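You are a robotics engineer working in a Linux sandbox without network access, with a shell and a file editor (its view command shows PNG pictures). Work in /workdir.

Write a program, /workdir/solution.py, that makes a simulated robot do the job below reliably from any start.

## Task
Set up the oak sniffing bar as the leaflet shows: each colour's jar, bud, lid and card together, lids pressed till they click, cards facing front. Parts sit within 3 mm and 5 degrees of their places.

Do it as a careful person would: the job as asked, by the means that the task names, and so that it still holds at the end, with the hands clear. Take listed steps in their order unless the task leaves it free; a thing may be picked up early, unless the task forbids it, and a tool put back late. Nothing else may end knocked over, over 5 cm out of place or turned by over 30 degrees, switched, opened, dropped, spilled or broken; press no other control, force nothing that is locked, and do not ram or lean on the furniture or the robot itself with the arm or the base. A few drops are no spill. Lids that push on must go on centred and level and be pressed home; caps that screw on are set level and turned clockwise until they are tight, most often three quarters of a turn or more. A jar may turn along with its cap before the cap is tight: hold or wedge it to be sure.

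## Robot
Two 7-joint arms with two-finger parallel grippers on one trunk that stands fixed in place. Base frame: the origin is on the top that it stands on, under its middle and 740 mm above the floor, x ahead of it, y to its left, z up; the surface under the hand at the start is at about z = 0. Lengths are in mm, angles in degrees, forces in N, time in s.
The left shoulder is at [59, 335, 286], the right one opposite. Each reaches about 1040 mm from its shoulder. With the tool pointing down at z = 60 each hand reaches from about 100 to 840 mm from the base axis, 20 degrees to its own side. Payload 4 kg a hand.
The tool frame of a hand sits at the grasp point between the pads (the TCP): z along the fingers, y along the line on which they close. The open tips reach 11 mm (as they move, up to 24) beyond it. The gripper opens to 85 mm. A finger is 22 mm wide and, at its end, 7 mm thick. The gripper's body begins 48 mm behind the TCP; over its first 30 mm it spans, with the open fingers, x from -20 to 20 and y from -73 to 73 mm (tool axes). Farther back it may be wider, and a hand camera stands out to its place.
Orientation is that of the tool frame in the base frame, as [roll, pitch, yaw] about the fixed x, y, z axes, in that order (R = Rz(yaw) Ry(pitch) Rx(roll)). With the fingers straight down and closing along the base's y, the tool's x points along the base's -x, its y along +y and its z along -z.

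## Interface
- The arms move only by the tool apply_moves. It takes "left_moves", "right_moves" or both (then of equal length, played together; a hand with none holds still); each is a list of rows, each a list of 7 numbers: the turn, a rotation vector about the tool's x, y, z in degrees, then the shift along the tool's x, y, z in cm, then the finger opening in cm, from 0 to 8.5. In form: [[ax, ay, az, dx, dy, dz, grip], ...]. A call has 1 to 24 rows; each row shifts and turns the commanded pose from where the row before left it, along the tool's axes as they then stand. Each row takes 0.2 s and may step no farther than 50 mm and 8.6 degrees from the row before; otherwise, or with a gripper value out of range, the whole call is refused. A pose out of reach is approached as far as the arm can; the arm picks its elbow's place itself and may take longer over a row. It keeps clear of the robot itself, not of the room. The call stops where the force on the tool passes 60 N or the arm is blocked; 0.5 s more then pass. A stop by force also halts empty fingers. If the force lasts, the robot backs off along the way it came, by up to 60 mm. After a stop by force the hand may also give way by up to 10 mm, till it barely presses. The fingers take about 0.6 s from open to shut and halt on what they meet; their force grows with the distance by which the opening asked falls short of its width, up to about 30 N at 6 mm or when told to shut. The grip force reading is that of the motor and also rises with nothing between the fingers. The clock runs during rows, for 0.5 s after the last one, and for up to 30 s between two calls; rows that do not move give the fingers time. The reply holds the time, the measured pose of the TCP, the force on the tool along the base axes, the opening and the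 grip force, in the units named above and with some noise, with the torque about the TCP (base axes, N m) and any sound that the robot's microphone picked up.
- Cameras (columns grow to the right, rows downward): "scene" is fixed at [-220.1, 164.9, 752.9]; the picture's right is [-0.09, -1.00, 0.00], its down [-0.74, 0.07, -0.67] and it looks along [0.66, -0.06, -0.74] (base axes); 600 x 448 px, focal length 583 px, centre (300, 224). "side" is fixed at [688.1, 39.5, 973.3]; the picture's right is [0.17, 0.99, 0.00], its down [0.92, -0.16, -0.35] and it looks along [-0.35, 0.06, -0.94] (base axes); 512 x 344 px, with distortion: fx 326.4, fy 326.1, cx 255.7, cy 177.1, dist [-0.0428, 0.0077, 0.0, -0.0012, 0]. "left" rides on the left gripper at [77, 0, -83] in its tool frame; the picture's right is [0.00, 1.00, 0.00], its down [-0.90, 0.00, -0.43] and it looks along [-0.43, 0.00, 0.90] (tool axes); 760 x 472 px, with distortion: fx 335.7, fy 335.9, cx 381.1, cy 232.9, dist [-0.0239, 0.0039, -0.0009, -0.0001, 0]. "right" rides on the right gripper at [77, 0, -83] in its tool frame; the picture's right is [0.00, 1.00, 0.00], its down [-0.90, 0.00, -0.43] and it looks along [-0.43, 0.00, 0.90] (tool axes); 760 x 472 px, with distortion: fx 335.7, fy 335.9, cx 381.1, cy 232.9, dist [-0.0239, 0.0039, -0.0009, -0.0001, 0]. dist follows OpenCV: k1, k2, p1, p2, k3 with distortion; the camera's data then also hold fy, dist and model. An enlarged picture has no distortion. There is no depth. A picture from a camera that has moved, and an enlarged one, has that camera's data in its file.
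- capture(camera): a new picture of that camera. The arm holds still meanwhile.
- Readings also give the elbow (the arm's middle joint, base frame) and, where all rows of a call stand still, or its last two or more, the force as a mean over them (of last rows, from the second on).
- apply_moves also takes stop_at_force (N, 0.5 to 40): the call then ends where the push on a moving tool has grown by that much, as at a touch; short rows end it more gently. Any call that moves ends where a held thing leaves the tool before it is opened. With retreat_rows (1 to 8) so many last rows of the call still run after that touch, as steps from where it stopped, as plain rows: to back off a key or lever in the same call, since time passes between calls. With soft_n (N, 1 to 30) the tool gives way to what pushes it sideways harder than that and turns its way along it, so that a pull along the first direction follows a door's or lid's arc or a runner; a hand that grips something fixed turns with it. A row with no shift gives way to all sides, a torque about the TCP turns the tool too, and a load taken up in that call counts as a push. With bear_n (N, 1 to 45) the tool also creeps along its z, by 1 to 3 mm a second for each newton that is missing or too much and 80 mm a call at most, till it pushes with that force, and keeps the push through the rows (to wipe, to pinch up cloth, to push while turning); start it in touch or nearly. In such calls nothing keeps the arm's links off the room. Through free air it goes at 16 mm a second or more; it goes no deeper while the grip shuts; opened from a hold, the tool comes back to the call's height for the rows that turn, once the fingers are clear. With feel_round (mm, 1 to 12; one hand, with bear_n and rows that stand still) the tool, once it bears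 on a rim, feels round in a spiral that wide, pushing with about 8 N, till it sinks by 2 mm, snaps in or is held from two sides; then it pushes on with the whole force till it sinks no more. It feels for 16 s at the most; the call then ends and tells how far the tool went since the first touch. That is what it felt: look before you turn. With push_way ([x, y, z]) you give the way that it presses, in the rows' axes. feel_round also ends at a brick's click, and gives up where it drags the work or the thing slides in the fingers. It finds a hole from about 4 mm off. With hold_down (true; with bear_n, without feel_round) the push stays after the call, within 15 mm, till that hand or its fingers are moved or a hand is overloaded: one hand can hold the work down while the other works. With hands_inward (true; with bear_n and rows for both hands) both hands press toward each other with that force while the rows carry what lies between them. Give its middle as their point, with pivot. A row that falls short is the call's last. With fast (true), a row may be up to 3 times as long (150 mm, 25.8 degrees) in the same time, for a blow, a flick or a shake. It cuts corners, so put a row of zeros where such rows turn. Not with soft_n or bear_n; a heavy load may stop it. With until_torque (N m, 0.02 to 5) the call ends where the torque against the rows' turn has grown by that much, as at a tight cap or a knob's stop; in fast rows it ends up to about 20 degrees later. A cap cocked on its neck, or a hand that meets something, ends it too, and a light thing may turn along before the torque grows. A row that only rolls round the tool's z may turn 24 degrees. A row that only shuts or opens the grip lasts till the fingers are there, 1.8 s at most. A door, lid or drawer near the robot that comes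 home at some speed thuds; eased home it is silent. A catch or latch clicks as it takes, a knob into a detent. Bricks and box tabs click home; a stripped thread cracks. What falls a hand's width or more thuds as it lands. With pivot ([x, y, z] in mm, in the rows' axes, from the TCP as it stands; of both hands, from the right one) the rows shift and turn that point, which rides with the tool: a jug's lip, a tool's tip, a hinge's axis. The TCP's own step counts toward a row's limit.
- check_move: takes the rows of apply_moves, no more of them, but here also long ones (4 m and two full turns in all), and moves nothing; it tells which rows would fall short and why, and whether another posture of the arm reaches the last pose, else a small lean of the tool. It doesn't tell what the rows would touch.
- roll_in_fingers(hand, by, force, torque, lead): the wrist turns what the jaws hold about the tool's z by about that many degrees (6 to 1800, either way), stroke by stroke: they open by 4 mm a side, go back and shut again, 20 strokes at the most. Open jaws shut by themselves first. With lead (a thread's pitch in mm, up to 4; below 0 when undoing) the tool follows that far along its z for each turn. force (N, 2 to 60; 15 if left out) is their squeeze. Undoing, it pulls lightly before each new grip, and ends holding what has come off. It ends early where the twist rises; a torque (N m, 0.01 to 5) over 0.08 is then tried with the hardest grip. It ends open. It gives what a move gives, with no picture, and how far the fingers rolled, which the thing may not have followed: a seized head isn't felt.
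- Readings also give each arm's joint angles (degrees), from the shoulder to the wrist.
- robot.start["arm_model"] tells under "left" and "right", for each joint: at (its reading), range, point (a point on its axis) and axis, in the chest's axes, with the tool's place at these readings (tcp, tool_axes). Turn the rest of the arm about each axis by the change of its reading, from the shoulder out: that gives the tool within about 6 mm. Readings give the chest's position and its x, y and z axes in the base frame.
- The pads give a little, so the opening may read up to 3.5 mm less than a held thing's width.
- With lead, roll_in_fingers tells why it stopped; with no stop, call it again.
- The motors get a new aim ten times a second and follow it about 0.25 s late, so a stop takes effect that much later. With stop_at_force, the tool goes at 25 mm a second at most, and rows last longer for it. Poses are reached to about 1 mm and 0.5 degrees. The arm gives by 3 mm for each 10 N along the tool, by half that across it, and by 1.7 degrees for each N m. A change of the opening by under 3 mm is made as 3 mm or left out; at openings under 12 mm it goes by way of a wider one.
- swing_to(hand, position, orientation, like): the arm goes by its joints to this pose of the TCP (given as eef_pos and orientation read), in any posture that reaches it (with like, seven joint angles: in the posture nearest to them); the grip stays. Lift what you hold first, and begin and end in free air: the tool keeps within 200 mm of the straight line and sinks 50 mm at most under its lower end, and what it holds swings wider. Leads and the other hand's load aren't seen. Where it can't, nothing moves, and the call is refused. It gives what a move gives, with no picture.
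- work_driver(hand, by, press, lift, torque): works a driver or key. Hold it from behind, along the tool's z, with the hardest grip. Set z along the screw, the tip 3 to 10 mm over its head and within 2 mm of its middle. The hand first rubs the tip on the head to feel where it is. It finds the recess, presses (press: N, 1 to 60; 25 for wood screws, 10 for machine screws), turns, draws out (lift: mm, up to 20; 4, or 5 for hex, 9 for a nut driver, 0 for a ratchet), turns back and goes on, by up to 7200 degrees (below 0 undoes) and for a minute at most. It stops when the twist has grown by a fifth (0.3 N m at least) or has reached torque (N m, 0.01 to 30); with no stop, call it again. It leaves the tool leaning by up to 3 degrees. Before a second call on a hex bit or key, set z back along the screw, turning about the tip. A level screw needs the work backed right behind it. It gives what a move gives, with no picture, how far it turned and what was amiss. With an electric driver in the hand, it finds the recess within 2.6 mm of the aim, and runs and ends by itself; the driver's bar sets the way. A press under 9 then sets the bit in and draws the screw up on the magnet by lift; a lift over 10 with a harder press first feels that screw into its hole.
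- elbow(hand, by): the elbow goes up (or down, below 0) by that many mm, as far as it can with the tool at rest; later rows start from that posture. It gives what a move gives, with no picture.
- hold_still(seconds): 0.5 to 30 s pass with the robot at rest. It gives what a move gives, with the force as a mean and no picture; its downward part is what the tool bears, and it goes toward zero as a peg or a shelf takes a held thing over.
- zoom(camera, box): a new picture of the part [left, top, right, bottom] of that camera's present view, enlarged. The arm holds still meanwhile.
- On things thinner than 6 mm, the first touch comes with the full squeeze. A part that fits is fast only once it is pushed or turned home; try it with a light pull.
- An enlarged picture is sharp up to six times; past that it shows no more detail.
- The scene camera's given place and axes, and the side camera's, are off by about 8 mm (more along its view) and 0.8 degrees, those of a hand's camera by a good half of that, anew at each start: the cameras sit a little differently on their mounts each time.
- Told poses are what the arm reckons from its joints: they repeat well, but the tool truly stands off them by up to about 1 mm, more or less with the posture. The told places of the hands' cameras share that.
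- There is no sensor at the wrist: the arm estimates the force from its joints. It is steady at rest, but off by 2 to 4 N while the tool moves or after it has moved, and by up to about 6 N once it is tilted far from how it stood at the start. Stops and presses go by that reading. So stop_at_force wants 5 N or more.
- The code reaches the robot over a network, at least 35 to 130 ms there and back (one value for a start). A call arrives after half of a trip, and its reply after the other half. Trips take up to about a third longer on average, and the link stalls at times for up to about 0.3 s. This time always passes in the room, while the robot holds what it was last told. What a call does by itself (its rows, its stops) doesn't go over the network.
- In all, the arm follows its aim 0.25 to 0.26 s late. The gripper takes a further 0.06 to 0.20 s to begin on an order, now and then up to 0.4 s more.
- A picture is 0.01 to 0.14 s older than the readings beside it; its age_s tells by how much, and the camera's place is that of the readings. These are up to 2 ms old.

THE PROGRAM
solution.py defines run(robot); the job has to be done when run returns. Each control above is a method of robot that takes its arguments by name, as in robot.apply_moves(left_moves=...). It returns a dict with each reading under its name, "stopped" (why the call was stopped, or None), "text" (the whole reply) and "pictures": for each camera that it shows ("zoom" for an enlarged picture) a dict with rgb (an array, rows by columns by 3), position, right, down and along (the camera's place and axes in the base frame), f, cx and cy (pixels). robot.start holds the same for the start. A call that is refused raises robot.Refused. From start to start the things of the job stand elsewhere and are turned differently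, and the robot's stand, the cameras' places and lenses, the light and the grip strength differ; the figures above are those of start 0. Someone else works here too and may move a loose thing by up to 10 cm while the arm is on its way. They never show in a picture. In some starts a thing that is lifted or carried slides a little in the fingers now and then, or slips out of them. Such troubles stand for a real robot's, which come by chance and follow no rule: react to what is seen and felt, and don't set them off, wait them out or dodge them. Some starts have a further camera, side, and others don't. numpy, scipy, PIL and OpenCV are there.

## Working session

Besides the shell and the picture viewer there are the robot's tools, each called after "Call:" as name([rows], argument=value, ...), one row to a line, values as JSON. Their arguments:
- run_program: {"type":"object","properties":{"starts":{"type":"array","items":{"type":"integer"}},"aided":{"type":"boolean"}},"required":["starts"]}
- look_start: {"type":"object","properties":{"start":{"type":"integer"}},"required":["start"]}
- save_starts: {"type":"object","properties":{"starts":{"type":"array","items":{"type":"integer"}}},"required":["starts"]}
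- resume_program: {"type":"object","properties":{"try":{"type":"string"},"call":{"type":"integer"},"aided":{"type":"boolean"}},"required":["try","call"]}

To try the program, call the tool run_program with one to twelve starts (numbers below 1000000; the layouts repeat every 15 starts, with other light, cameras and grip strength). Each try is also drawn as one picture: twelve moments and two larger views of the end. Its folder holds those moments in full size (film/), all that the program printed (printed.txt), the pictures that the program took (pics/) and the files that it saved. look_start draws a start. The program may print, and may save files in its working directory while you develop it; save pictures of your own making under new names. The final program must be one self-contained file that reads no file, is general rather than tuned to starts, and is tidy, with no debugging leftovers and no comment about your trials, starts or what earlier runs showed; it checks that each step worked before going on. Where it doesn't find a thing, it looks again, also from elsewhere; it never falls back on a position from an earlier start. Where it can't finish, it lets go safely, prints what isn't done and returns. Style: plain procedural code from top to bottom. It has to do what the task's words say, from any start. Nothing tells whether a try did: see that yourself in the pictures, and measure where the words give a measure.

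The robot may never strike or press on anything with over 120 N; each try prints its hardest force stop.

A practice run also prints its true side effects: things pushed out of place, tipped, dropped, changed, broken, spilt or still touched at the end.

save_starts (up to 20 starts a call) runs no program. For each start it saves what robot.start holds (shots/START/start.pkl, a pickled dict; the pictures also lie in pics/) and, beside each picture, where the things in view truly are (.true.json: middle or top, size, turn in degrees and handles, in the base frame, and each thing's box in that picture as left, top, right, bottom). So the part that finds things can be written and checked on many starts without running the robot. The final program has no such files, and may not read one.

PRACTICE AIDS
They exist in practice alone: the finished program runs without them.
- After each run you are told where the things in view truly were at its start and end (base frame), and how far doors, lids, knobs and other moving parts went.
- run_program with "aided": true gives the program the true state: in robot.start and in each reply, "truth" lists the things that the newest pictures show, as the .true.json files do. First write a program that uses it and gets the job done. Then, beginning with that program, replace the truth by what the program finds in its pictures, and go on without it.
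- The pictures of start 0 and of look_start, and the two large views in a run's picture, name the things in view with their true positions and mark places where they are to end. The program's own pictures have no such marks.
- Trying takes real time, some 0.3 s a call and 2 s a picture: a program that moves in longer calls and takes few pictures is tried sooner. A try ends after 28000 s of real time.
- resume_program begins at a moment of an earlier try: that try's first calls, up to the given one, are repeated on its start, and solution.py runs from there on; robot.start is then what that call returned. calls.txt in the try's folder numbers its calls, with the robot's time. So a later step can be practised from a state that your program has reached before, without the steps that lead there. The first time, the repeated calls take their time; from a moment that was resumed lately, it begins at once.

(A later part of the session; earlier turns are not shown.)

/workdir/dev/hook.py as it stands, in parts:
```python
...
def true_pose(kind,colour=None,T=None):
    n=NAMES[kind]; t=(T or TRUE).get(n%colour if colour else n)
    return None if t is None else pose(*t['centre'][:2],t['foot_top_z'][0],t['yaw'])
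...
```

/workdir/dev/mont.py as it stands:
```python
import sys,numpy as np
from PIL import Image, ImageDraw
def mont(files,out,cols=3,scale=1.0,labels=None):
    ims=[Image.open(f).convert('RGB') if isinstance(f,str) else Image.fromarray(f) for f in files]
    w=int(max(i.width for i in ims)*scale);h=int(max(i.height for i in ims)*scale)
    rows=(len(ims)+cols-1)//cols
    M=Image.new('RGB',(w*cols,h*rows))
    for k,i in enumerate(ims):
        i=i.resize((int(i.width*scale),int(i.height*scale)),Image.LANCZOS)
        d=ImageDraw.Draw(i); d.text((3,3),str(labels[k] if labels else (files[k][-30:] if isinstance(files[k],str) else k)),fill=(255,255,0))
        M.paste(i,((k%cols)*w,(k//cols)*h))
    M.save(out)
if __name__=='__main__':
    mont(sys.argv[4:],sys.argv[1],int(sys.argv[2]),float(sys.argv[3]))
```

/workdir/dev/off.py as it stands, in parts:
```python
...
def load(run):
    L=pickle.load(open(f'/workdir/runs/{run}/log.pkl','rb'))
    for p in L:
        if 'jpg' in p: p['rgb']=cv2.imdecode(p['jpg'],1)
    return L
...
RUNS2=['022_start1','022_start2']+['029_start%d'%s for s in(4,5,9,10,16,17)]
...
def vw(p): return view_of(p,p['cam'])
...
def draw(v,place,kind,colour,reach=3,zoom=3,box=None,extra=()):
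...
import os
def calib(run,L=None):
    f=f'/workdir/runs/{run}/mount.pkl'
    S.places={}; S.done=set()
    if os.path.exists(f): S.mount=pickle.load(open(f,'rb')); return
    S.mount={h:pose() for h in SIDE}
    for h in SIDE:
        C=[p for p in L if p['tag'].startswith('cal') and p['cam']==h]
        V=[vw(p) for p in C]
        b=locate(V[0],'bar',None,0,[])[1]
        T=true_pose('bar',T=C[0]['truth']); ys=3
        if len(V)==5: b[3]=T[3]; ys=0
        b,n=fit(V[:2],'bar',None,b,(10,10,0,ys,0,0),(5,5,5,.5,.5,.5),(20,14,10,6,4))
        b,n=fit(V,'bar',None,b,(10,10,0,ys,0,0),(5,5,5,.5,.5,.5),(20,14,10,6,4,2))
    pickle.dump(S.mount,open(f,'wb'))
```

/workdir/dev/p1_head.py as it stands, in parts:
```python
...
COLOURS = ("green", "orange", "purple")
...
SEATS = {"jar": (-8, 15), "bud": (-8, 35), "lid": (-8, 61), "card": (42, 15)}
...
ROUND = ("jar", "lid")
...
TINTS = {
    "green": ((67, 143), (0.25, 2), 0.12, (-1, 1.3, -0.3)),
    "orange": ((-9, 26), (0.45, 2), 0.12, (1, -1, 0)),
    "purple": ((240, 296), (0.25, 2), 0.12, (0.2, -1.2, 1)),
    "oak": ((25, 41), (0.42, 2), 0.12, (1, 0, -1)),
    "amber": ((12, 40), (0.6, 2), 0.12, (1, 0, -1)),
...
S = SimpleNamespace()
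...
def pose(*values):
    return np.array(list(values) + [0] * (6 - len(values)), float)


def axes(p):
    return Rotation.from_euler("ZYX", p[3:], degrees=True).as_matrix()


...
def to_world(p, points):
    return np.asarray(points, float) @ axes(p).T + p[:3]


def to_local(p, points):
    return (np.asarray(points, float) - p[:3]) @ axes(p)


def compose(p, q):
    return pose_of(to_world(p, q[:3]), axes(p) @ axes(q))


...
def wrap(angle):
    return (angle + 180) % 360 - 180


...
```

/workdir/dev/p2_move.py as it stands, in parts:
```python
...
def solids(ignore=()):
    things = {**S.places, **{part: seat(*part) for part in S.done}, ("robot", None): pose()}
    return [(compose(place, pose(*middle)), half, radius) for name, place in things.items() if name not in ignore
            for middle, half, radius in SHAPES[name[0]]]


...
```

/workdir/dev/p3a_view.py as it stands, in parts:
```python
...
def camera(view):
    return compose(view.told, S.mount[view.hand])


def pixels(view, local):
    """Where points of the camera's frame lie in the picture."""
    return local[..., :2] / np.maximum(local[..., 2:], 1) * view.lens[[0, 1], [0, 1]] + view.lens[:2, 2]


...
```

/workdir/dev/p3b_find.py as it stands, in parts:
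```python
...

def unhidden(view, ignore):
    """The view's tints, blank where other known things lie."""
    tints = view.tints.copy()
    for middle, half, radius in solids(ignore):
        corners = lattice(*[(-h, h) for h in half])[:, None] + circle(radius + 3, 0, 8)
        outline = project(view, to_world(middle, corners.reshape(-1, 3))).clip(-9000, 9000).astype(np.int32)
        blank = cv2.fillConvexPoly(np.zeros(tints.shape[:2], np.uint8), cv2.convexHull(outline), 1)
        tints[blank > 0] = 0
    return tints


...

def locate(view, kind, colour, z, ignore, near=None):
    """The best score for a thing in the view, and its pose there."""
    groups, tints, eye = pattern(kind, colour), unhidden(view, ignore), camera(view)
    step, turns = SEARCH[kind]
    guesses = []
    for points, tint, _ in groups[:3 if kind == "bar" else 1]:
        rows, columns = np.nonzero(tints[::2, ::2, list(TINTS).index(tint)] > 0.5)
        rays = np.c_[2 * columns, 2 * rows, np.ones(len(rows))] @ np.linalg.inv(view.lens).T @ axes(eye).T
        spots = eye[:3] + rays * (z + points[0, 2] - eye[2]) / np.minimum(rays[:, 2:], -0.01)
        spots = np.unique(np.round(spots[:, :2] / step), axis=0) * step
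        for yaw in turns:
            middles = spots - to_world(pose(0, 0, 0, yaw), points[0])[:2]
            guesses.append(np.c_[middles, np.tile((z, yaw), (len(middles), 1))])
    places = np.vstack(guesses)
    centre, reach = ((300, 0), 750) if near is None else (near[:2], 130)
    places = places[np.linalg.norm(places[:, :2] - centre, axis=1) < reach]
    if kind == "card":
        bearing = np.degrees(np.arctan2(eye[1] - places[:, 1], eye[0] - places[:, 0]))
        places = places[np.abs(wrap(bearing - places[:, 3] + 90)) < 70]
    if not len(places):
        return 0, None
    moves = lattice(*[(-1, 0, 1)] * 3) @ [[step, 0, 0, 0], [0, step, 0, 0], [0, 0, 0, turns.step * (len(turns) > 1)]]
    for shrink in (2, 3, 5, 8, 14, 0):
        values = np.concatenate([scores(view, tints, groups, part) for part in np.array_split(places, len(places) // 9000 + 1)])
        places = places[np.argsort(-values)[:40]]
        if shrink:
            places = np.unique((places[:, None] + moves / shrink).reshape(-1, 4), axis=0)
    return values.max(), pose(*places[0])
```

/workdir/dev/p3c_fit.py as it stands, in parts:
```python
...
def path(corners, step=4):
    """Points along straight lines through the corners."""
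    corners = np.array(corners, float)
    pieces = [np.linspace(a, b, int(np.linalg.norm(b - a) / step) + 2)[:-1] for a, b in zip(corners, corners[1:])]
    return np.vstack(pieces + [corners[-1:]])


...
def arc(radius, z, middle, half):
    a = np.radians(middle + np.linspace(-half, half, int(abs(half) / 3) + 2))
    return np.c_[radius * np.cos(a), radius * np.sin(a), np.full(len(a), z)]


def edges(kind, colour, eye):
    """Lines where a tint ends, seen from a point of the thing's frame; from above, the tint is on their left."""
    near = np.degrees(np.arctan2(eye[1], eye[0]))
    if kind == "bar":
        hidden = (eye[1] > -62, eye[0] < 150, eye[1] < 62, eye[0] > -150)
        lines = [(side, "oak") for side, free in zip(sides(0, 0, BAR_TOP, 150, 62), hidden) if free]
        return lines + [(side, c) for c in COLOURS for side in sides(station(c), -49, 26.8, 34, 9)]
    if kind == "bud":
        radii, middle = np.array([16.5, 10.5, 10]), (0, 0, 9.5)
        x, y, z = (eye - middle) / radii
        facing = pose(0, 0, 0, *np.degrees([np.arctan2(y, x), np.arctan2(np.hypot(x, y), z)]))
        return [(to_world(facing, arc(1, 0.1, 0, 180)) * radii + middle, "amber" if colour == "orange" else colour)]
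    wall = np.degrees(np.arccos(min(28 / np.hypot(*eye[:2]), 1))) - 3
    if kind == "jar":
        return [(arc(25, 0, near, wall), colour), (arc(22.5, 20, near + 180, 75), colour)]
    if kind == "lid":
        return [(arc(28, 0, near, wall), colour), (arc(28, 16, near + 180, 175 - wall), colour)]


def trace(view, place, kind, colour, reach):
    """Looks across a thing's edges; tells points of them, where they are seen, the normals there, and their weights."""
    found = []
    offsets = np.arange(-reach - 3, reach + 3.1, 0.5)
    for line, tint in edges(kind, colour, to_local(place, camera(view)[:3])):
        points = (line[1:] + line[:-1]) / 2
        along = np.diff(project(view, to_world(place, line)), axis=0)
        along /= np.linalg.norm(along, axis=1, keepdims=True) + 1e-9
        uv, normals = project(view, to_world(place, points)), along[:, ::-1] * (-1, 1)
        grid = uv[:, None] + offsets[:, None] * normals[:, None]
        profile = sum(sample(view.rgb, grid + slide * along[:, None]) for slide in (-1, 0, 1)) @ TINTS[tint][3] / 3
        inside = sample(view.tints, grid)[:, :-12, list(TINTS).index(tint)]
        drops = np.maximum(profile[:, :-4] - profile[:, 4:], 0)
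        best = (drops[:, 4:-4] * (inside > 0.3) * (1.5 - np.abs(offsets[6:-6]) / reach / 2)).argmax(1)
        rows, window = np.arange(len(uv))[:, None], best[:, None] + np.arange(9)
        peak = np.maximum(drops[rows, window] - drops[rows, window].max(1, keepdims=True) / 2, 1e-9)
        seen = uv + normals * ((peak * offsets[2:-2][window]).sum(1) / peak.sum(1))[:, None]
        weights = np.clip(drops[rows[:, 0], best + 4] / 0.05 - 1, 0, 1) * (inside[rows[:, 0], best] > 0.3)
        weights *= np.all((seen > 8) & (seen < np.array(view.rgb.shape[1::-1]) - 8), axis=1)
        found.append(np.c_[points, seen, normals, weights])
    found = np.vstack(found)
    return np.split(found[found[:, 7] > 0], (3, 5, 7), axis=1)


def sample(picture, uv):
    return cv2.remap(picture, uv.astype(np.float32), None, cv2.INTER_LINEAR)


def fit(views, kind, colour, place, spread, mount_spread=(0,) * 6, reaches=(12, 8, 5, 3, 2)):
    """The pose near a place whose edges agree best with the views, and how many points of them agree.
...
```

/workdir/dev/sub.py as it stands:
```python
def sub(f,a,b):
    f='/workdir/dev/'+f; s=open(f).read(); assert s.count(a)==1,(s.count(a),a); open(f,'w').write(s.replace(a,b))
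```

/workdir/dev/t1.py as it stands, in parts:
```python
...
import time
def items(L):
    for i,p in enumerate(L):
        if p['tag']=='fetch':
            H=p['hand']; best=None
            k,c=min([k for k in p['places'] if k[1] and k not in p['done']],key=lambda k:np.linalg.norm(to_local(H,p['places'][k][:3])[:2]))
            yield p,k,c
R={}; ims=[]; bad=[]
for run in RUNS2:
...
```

View /workdir/dev/m1.png

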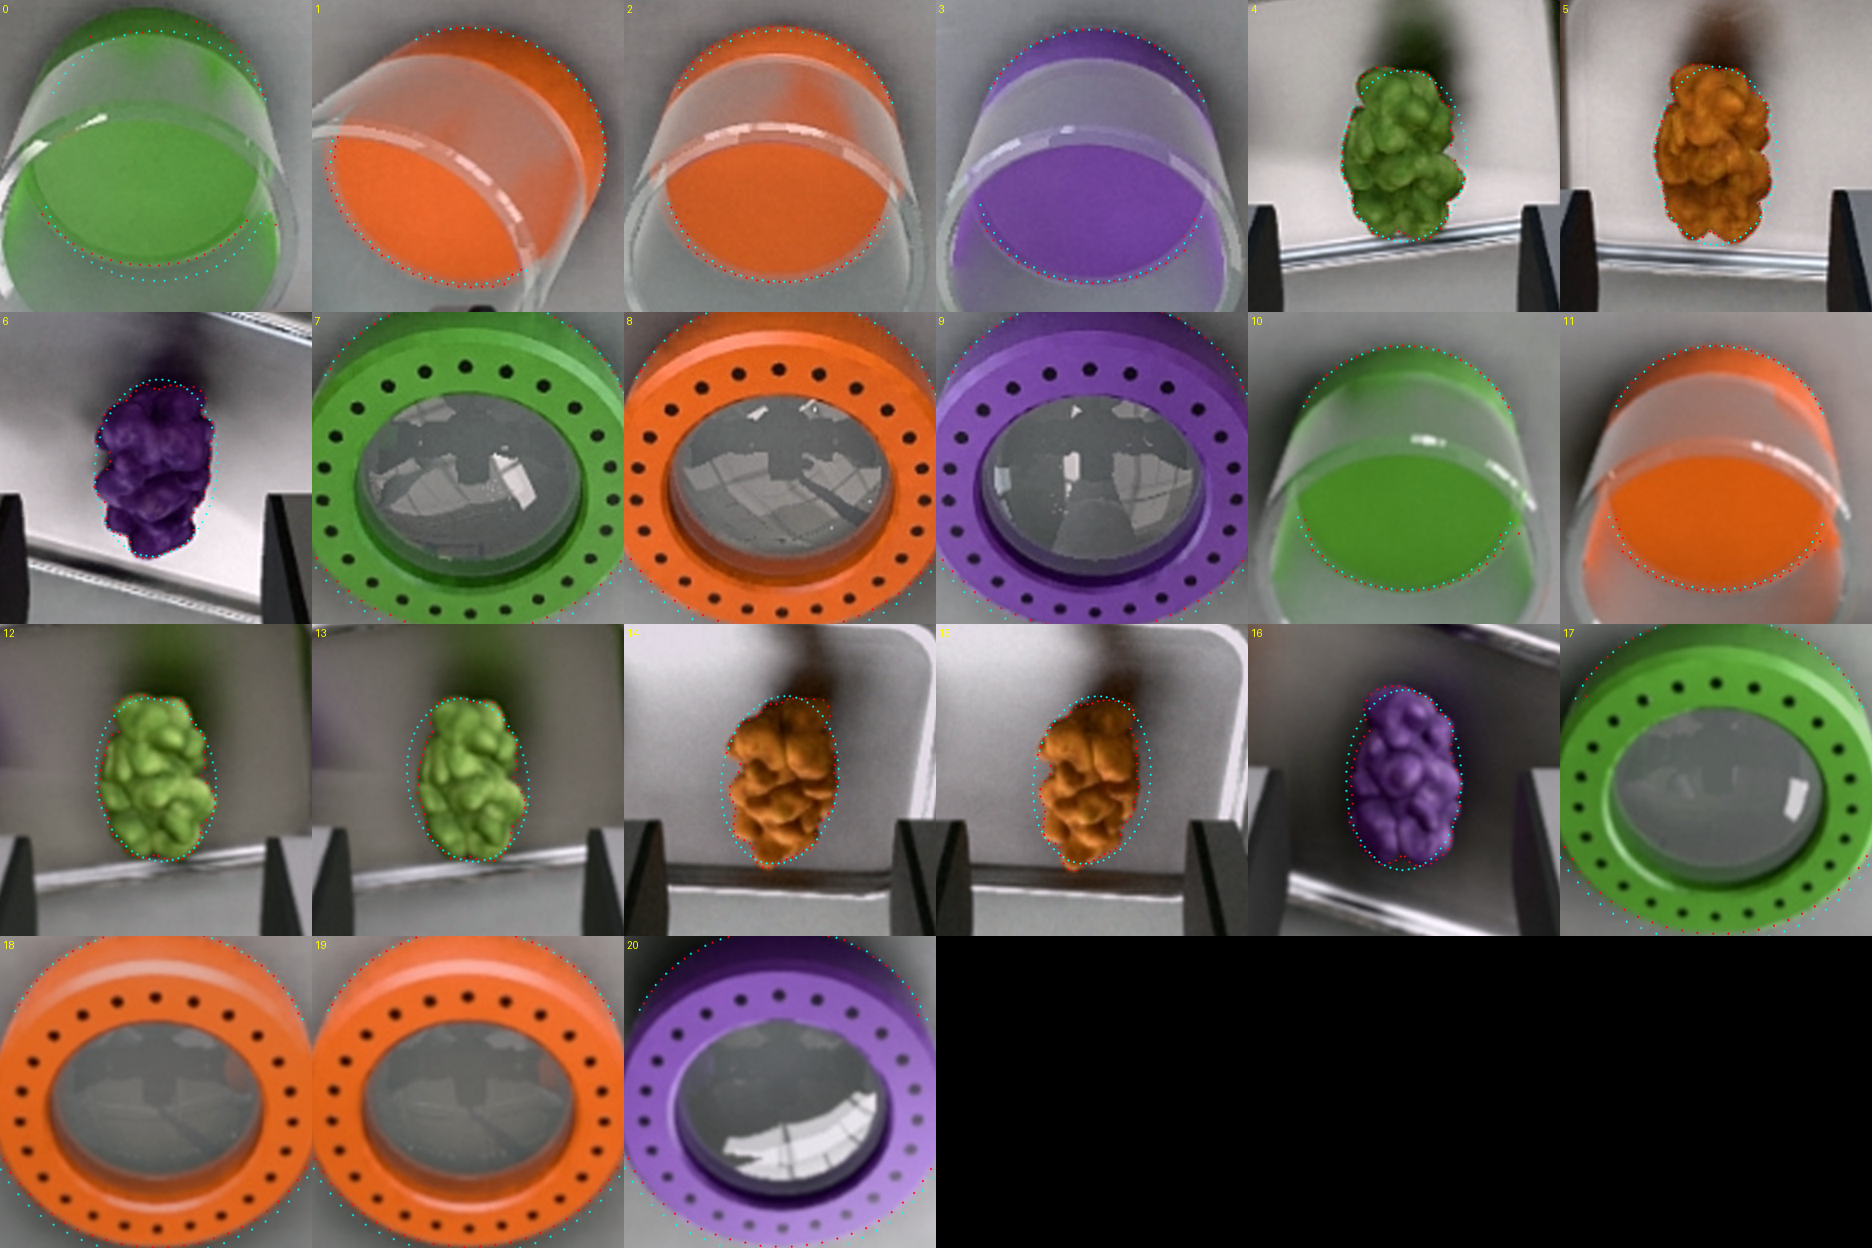

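```bash
cd /workdir/dev && python - <<'E'
from sub import sub
sub('p3b_find.py','''def unhidden(view, ignore):
    """The view's tints, blank where other known things lie."""
    tints = view.tints.copy()
    for middle, half, radius in solids(ignore):
''','''def unhidden(view, kind, colour):
    """The view's tints, blank where other things lie that could be taken for this one."""
    tints = view.tints.copy()
    ignore = [(kind, colour), ("robot", None)] + [(k, c) for k in SEATS for c in COLOURS if colour not in (c, None)]
    for middle, half, radius in solids(ignore):
''')
sub('p3b_find.py','''def locate(view, kind, colour, z, ignore, near=None):''','''def locate(view, kind, colour, z, near=None):''')
sub('p3b_find.py','''unhidden(view, ignore), camera(view)''','''unhidden(view, kind, colour), camera(view)''')
sub('off.py',"locate(V[0],'bar',None,0,[])","locate(V[0],'bar',None,0)")
sub('off.py',"def calib(",'''def items(L):
    for i,p in enumerate(L):
        if p['tag']=='fetch':
            H=p['hand']; best=None
            k,c=min([k for k in p['places'] if k[1] and k not in p['done']],key=lambda k:np.linalg.norm(to_local(H,p['places'][k][:3])[:2]))
            yield p,k,c
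def calib(''')
E
cd /workdir; cat > dev/t2.py <<'E'
exec(open('dev/off.py').read())
D={'jar':[], 'lid':[]}
G={'jar':np.array([25,0,22.5,20.]),'lid':np.array([28,0,28,14.5,16,15.])}
def mk(kind,g):
    def e(k,colour,eye):
        near = np.degrees(np.arctan2(eye[1], eye[0])); wall = np.degrees(np.arccos(min(28 / np.hypot(*eye[:2]), 1))) - 3
        if k=='jar': return [(arc(g[0],g[1],near,wall),colour),(arc(g[2],g[3],near+180,75),colour)]
        return [(arc(g[0],g[1],near,wall),colour),(arc(g[2],g[3],near+180,175-wall),colour),(arc(g[4],g[5],near,-60),colour)]
    return e
for run in RUNS2:
    L=load(run); calib(run,L)
    for p,k,c in items(L):
        if k not in D: continue
        v=vw(p); t=true_pose(k,c,p['truth']); t[3]=p['hand'][3]
        edges=mk(k,G[k])
        f,n=fit([v],k,c,t,(3,3,0,0,0,0),reaches=(6,4,3))
        pts,seen,nrm,w=trace(v,f,k,c,3)
        r=np.hypot(pts[:,0],pts[:,1]); idx=np.argmin(np.hypot(r[:,None]-G[k][::2],pts[:,2:]-G[k][1::2]),1)
        D[k].append((camera(v),v.lens,t,f,pts,seen,nrm,idx,c))
for k in D:
  for col in COLOURS+(None,):
    DD=[d for d in D[k] if col in (None,d[-1])]
    ng=len(G[k])
    def res(x):
        g=G[k]+x[:ng]; out=[x[:ng]*0.5]
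        for j,(cam,lens,t,f,pts,seen,nrm,idx,c) in enumerate(DD):
            q=pts/np.hypot(pts[:,0],pts[:,1])[:,None]*g[::2][idx][:,None]; q[:,2]=g[1::2][idx]
            d=x[ng+3*j:ng+3*j+3]
            uv=pixels(SimpleNamespace(lens=lens),to_local(cam,to_world(t+pose(*d),q)))
            out+= [((uv-seen)*nrm).sum(1), d*(1,1,2)]
        return np.concatenate(out)
    x0=np.r_[np.zeros(ng),np.concatenate([(d[3]-d[2])[:3] for d in DD])]
    r=least_squares(res,x0,loss='cauchy',f_scale=0.5,max_nfev=12)
    d=r.x[ng:].reshape(-1,3); dh=np.array([axes(D_[2]).T@q for D_,q in zip(DD,d)])
    print(k,col,G[k]+r.x[:ng],'mad %.2f'%np.median(abs(r.fun)),dh.mean(0),dh.std(0))
E
python dev/t2.py
```

```text
jar green [24.81  0.27 24.28 18.46] mad 0.16 [-0.02 -0.57  0.49] [0.56 0.79 0.89]
jar orange [24.93  1.99 23.81 20.32] mad 0.15 [ 0.04 -0.2  -0.21] [0.74 0.54 0.96]
jar purple [24.72  1.47 23.5  20.16] mad 0.19 [0.09 0.05 0.05] [0.48 0.38 0.72]
jar None [24.8   1.5  23.89 19.78] mad 0.16 [-0.04 -0.23  0.1 ] [0.68 0.64 1.01]
lid green [27.8  -0.48 27.97 13.69 17.78 14.22] mad 0.10 [-0.14  0.26  0.08] [0.33 0.91 0.29]
lid orange [27.85 -0.15 27.94 14.03 17.71 14.5 ] mad 0.10 [-0.04  0.05 -0.  ] [0.79 0.79 0.14]
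lid purple [27.63  0.2  27.78 14.52 17.58 14.7 ] mad 0.12 [-0.69  0.3  -0.  ] [0.81 1.   0.08]
lid None [27.76  0.09 27.87 14.23 17.7  14.72] mad 0.11 [-0.34  0.19  0.01] [0.69 0.9  0.21]
```

```bash
cd /workdir/dev && python - <<'E'
from sub import sub
sub('p3c_fit.py','''        return [(arc(25, 0, near, wall), colour), (arc(22.5, 20, near + 180, 75), colour)]
    if kind == "lid":
        return [(arc(28, 0, near, wall), colour), (arc(28, 16, near + 180, 175 - wall), colour)]
''','''        return [(arc(24.8, 1.4, near, wall), colour), (arc(23.7, 20, near + 180, 75), colour)]
    return [(arc(27.8, 0, near, wall), colour), (arc(27.9, 14.2, near + 180, 175 - wall), colour),
            (arc(17.7, 14.7, near, -60), colour)]
''')
sub('p3c_fit.py','''    if kind == "bud":
''','''    if kind == "card":
        x = 35 * np.sign(eye[0])
        front, back = (path([(x, y, 2), (x, y, 115), (-x, y, 115)], 3)[::int(np.sign(x * y))][::-1] for y in (-1.4, 1.4))
        foot, top = (path([(end, -0.9, z), (end, 0.9, z)], 0.2)[::int(np.sign(end))] for end, z in ((x, 0), (-x, 115)))
        return [(line, "grey") for line in (front, foot, top, back)[:4 if eye[1] < 3 else 3]]
    if kind == "bud":
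''')
sub('p3c_fit.py','''        inside = sample(view.tints, grid)[:, :-12, list(TINTS).index(tint)]''','''        inside = sample(view.tints, grid)[:, 2:-10, list(TINTS).index(tint)]''')
E
cd /workdir; cat > dev/t1.py <<'E'
exec(open('dev/off.py').read())
R={}; ims=[]
for run in RUNS2:
    L=load(run); calib(run,L)
    for p,k,c in items(L):
        v=vw(p); t=true_pose(k,c,p['truth']); S.places=dict(p['places']); S.done=p['done']
        if k=='card':
            q=compose(t,pose(*np.random.randn(2)*2,0,np.random.randn()*2)); sc=1
            f,n=fit([v],k,c,q,(3,3,0,3,0,2),reaches=(12,8,5,3,2)); m=S.dbg[1]
            if run in RUNS2[1:4]: ims.append(draw(v,f,k,c,3,3,(70,230)))
            f[:3]=to_world(f,(0,0,57.5))-(0,0,57.5)
        else:
            sc,q=locate(v,k,c,t[2],t)
            if sc<0.7: print("LOW",run,p["n"],k,c,round(sc,2),p["hand"],t); continue
            if k in ROUND: q[3]=t[3]=p['hand'][3]
            f,n=fit([v],k,c,q,(5,5,0,10*(k=='bud'),0,0),reaches={'jar':(24,12,6,3,2),'lid':(8,5,3,2),'bud':(9,9)}[k])
            m=S.dbg[1]
        def err(q):
            d=axes(p['hand']).T@(q-t)[:3]; return [d[0],d[1],wrap(2*(q[3]-t[3]))/2]
        if np.abs(err(f)[:2]).max()>2.5: print('BIG',run,p['n'],k,c,np.round(err(f),1),n)
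        R.setdefault((k,p['hand'][2]-t[2]>{'jar':110,'lid':90,'bud':90,'card':180}[k]),[]).append([sc,*err(q),*err(f),f[5],n,len(m),np.median(abs(m))])
for key in sorted(R):
    a=np.array(R[key]); print(key,len(a),'\n  mean',a.mean(0),'\n  std ',a.std(0),'minsc %.2f'%a[:,0].min(),'minn',a[:,-3].min())
mont(ims,'dev/m1.png',9,0.9)
E
python dev/t1.py
```

```text
LOW 022_start1 109 jar purple 0.57 [ 133.1 -113.    90.  -166.1   -9.9   -0. ] [ 130. -114.    0.  -61.    0.    0.]
BIG 022_start1 368 card green [-1.5  2.7 -0.4] 55
BIG 022_start1 391 card orange [-0.6  2.6 -0.6] 70
BIG 022_start1 395 card orange [-1.   2.7 -0.6] 55
BIG 022_start1 438 card purple [ 0.5  3.2 -0.6] 58
BIG 022_start2 72 jar green [ 5.5 -5.1  0. ] 12
LOW 022_start2 162 bud orange 0 [ 478.  -314.2  124.8 -168.9    0.1   -0.1] [ 477. -315.    4.   11.    0.    0.]
LOW 022_start2 167 bud orange 0.07 [ 477.2 -314.9   63.3 -168.9    0.2   -0.1] [ 474. -313.   -4.   10.    0.    0.]
BIG 022_start2 375 card green [ 1.1  2.9 -0.3] 63
BIG 022_start2 377 card green [ 1.9 -2.9 -0.1] 56
BIG 022_start2 417 card purple [ 0.5 -3.3 -0. ] 52
BIG 029_start4 66 jar green [6.4 3.5 0. ] 9
BIG 029_start4 72 jar green [3.9 2.3 0. ] 7
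BIG 029_start4 89 jar orange [5.6 5.8 0. ] 5
BIG 029_start4 312 card green [ 1.6 -3.3 -0.6] 53
BIG 029_start4 314 card green [ 1.6 -3.5 -0.4] 55
BIG 029_start4 331 card orange [-9.3  1.1  0.7] 38
BIG 029_start4 349 card purple [ 1.3 -3.  -0.4] 55
LOW 029_start5 111 jar purple 0.62 [  73.1 -124.3   88.1 -123.3  -10.1   -0.2] [  72. -127.    0.  -48.    0.    0.]
BIG 029_start5 531 card green [-0.3  2.9 -0.4] 54
BIG 029_start5 534 card green [-0.6  2.6 -0.4] 56
BIG 029_start5 568 card orange [ 0.6  3.1 -0.4] 54
BIG 029_start5 574 card orange [ 0.   2.8 -0.5] 58
BIG 029_start5 592 card purple [ 1.6  2.8 -0.4] 65
BIG 029_start5 594 card purple [ 1.9  2.6 -0.5] 55
BIG 029_start9 68 jar green [25.1 -0.4  0. ] 11
BIG 029_start9 340 card green [-3.9  4.4 -0.3] 55
BIG 029_start9 345 card green [ 0.1 -2.5 -0.2] 56
BIG 029_start9 361 card orange [-0.5 -2.8 -0.3] 58
BIG 029_start9 363 card orange [-1.4  3.  -0.6] 46
BIG 029_start9 385 card purple [ 2.3  3.5 -0.5] 55
BIG 029_start10 102 jar purple [ 5.8 -2.   0. ] 17
BIG 029_start10 334 card green [-3.   1.   0.2] 60
BIG 029_start10 337 card green [ 5.4 -5.4  0.8] 64
BIG 029_start10 373 card purple [ 0.3 -4.2  0.1] 61
BIG 029_start10 377 card purple [3.9 1.7 0. ] 67
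BIG 029_start16 83 jar orange [15.4 -2.   0. ] 13
BIG 029_start16 366 card green [ 6.  -1.  -6.5] 31
BIG 029_start16 386 card orange [-1.  -2.7 -0.3] 54
BIG 029_start16 389 card orange [-0.6 -2.8 -0.5] 55
BIG 029_start16 418 card purple [ 3.2 -3.5 -0.3] 51
BIG 029_start17 291 card green [ 3.3 -3.6  0.1] 73
BIG 029_start17 294 card green [ 1.9 -3.3 -0. ] 58
BIG 029_start17 311 card orange [-5.7 -3.6  0.3] 41
BIG 029_start17 313 card orange [-6.2  1.8  2.7] 4
BIG 029_start17 333 card purple [ 1.  -4.   0.4] 59
BIG 029_start17 335 card purple [-0.5 -4.2  0.2] 56
('bud', np.False_) 28 
  mean [ 0.96  0.33  0.2   0.42  0.54  0.18  0.4   0.   16.79 60.93  1.57] 
  std  [0.04 1.74 1.1  6.65 1.06 1.01 5.23 0.   2.78 0.37 0.27] minsc 0.87 minn 12.0
('bud', np.True_) 28 
  mean [ 0.99 -0.3   0.36 -2.54  0.37  0.22 -1.56  0.   22.32 61.    1.15] 
  std  [0.03 1.12 1.12 5.15 0.89 0.98 3.87 0.   4.59 0.   0.23] minsc 0.89 minn 13.0
('card', np.False_) 24 
  mean [ 1.   -0.12  0.04  0.05  1.03 -0.25 -0.72 -0.95 50.92 54.08  0.13] 
  std  [ 0.    2.12  2.08  1.86  2.4   2.87  1.95  0.6  16.28 16.62  0.08] minsc 1.00 minn 1.0
('card', np.True_) 24 
  mean [ 1.   -0.42 -0.26  0.32 -0.67 -0.01  0.06 -1.12 55.38 59.71  0.1 ] 
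  std  [0.   2.02 2.11 1.82 2.57 2.8  1.25 0.59 9.61 9.91 0.04] minsc 1.00 minn 26.0
('jar', np.False_) 23 
  mean [ 0.83  7.62 -0.42  0.    1.54 -0.39  0.    0.   39.13 43.61  0.29] 
  std  [ 0.06  4.19  2.66  0.    5.24  1.31  0.    0.   11.61  9.37  0.27] minsc 0.70 minn 7.0
('jar', np.True_) 25 
  mean [ 0.93  7.11  0.17  0.    1.39  0.04  0.    0.   36.   42.24  0.34] 
  std  [ 0.08  3.32  2.22  0.    3.49  1.62  0.    0.   11.7   9.56  0.33] minsc 0.71 minn 5.0
('lid', np.False_) 26 
  mean [ 1.   -0.13  0.11  0.   -0.38  0.14  0.    0.   80.27 80.35  0.16] 
  std  [0.   0.89 1.13 0.   0.75 0.93 0.   0.   0.59 0.48 0.05] minsc 1.00 minn 79.0
('lid', np.True_) 26 
  mean [ 1.   -0.8   0.2   0.   -0.3   0.23  0.    0.   79.38 80.38  0.13] 
  std  [0.   1.07 0.96 0.   0.69 0.88 0.   0.   1.33 0.49 0.04] minsc 1.00 minn 76.0
```

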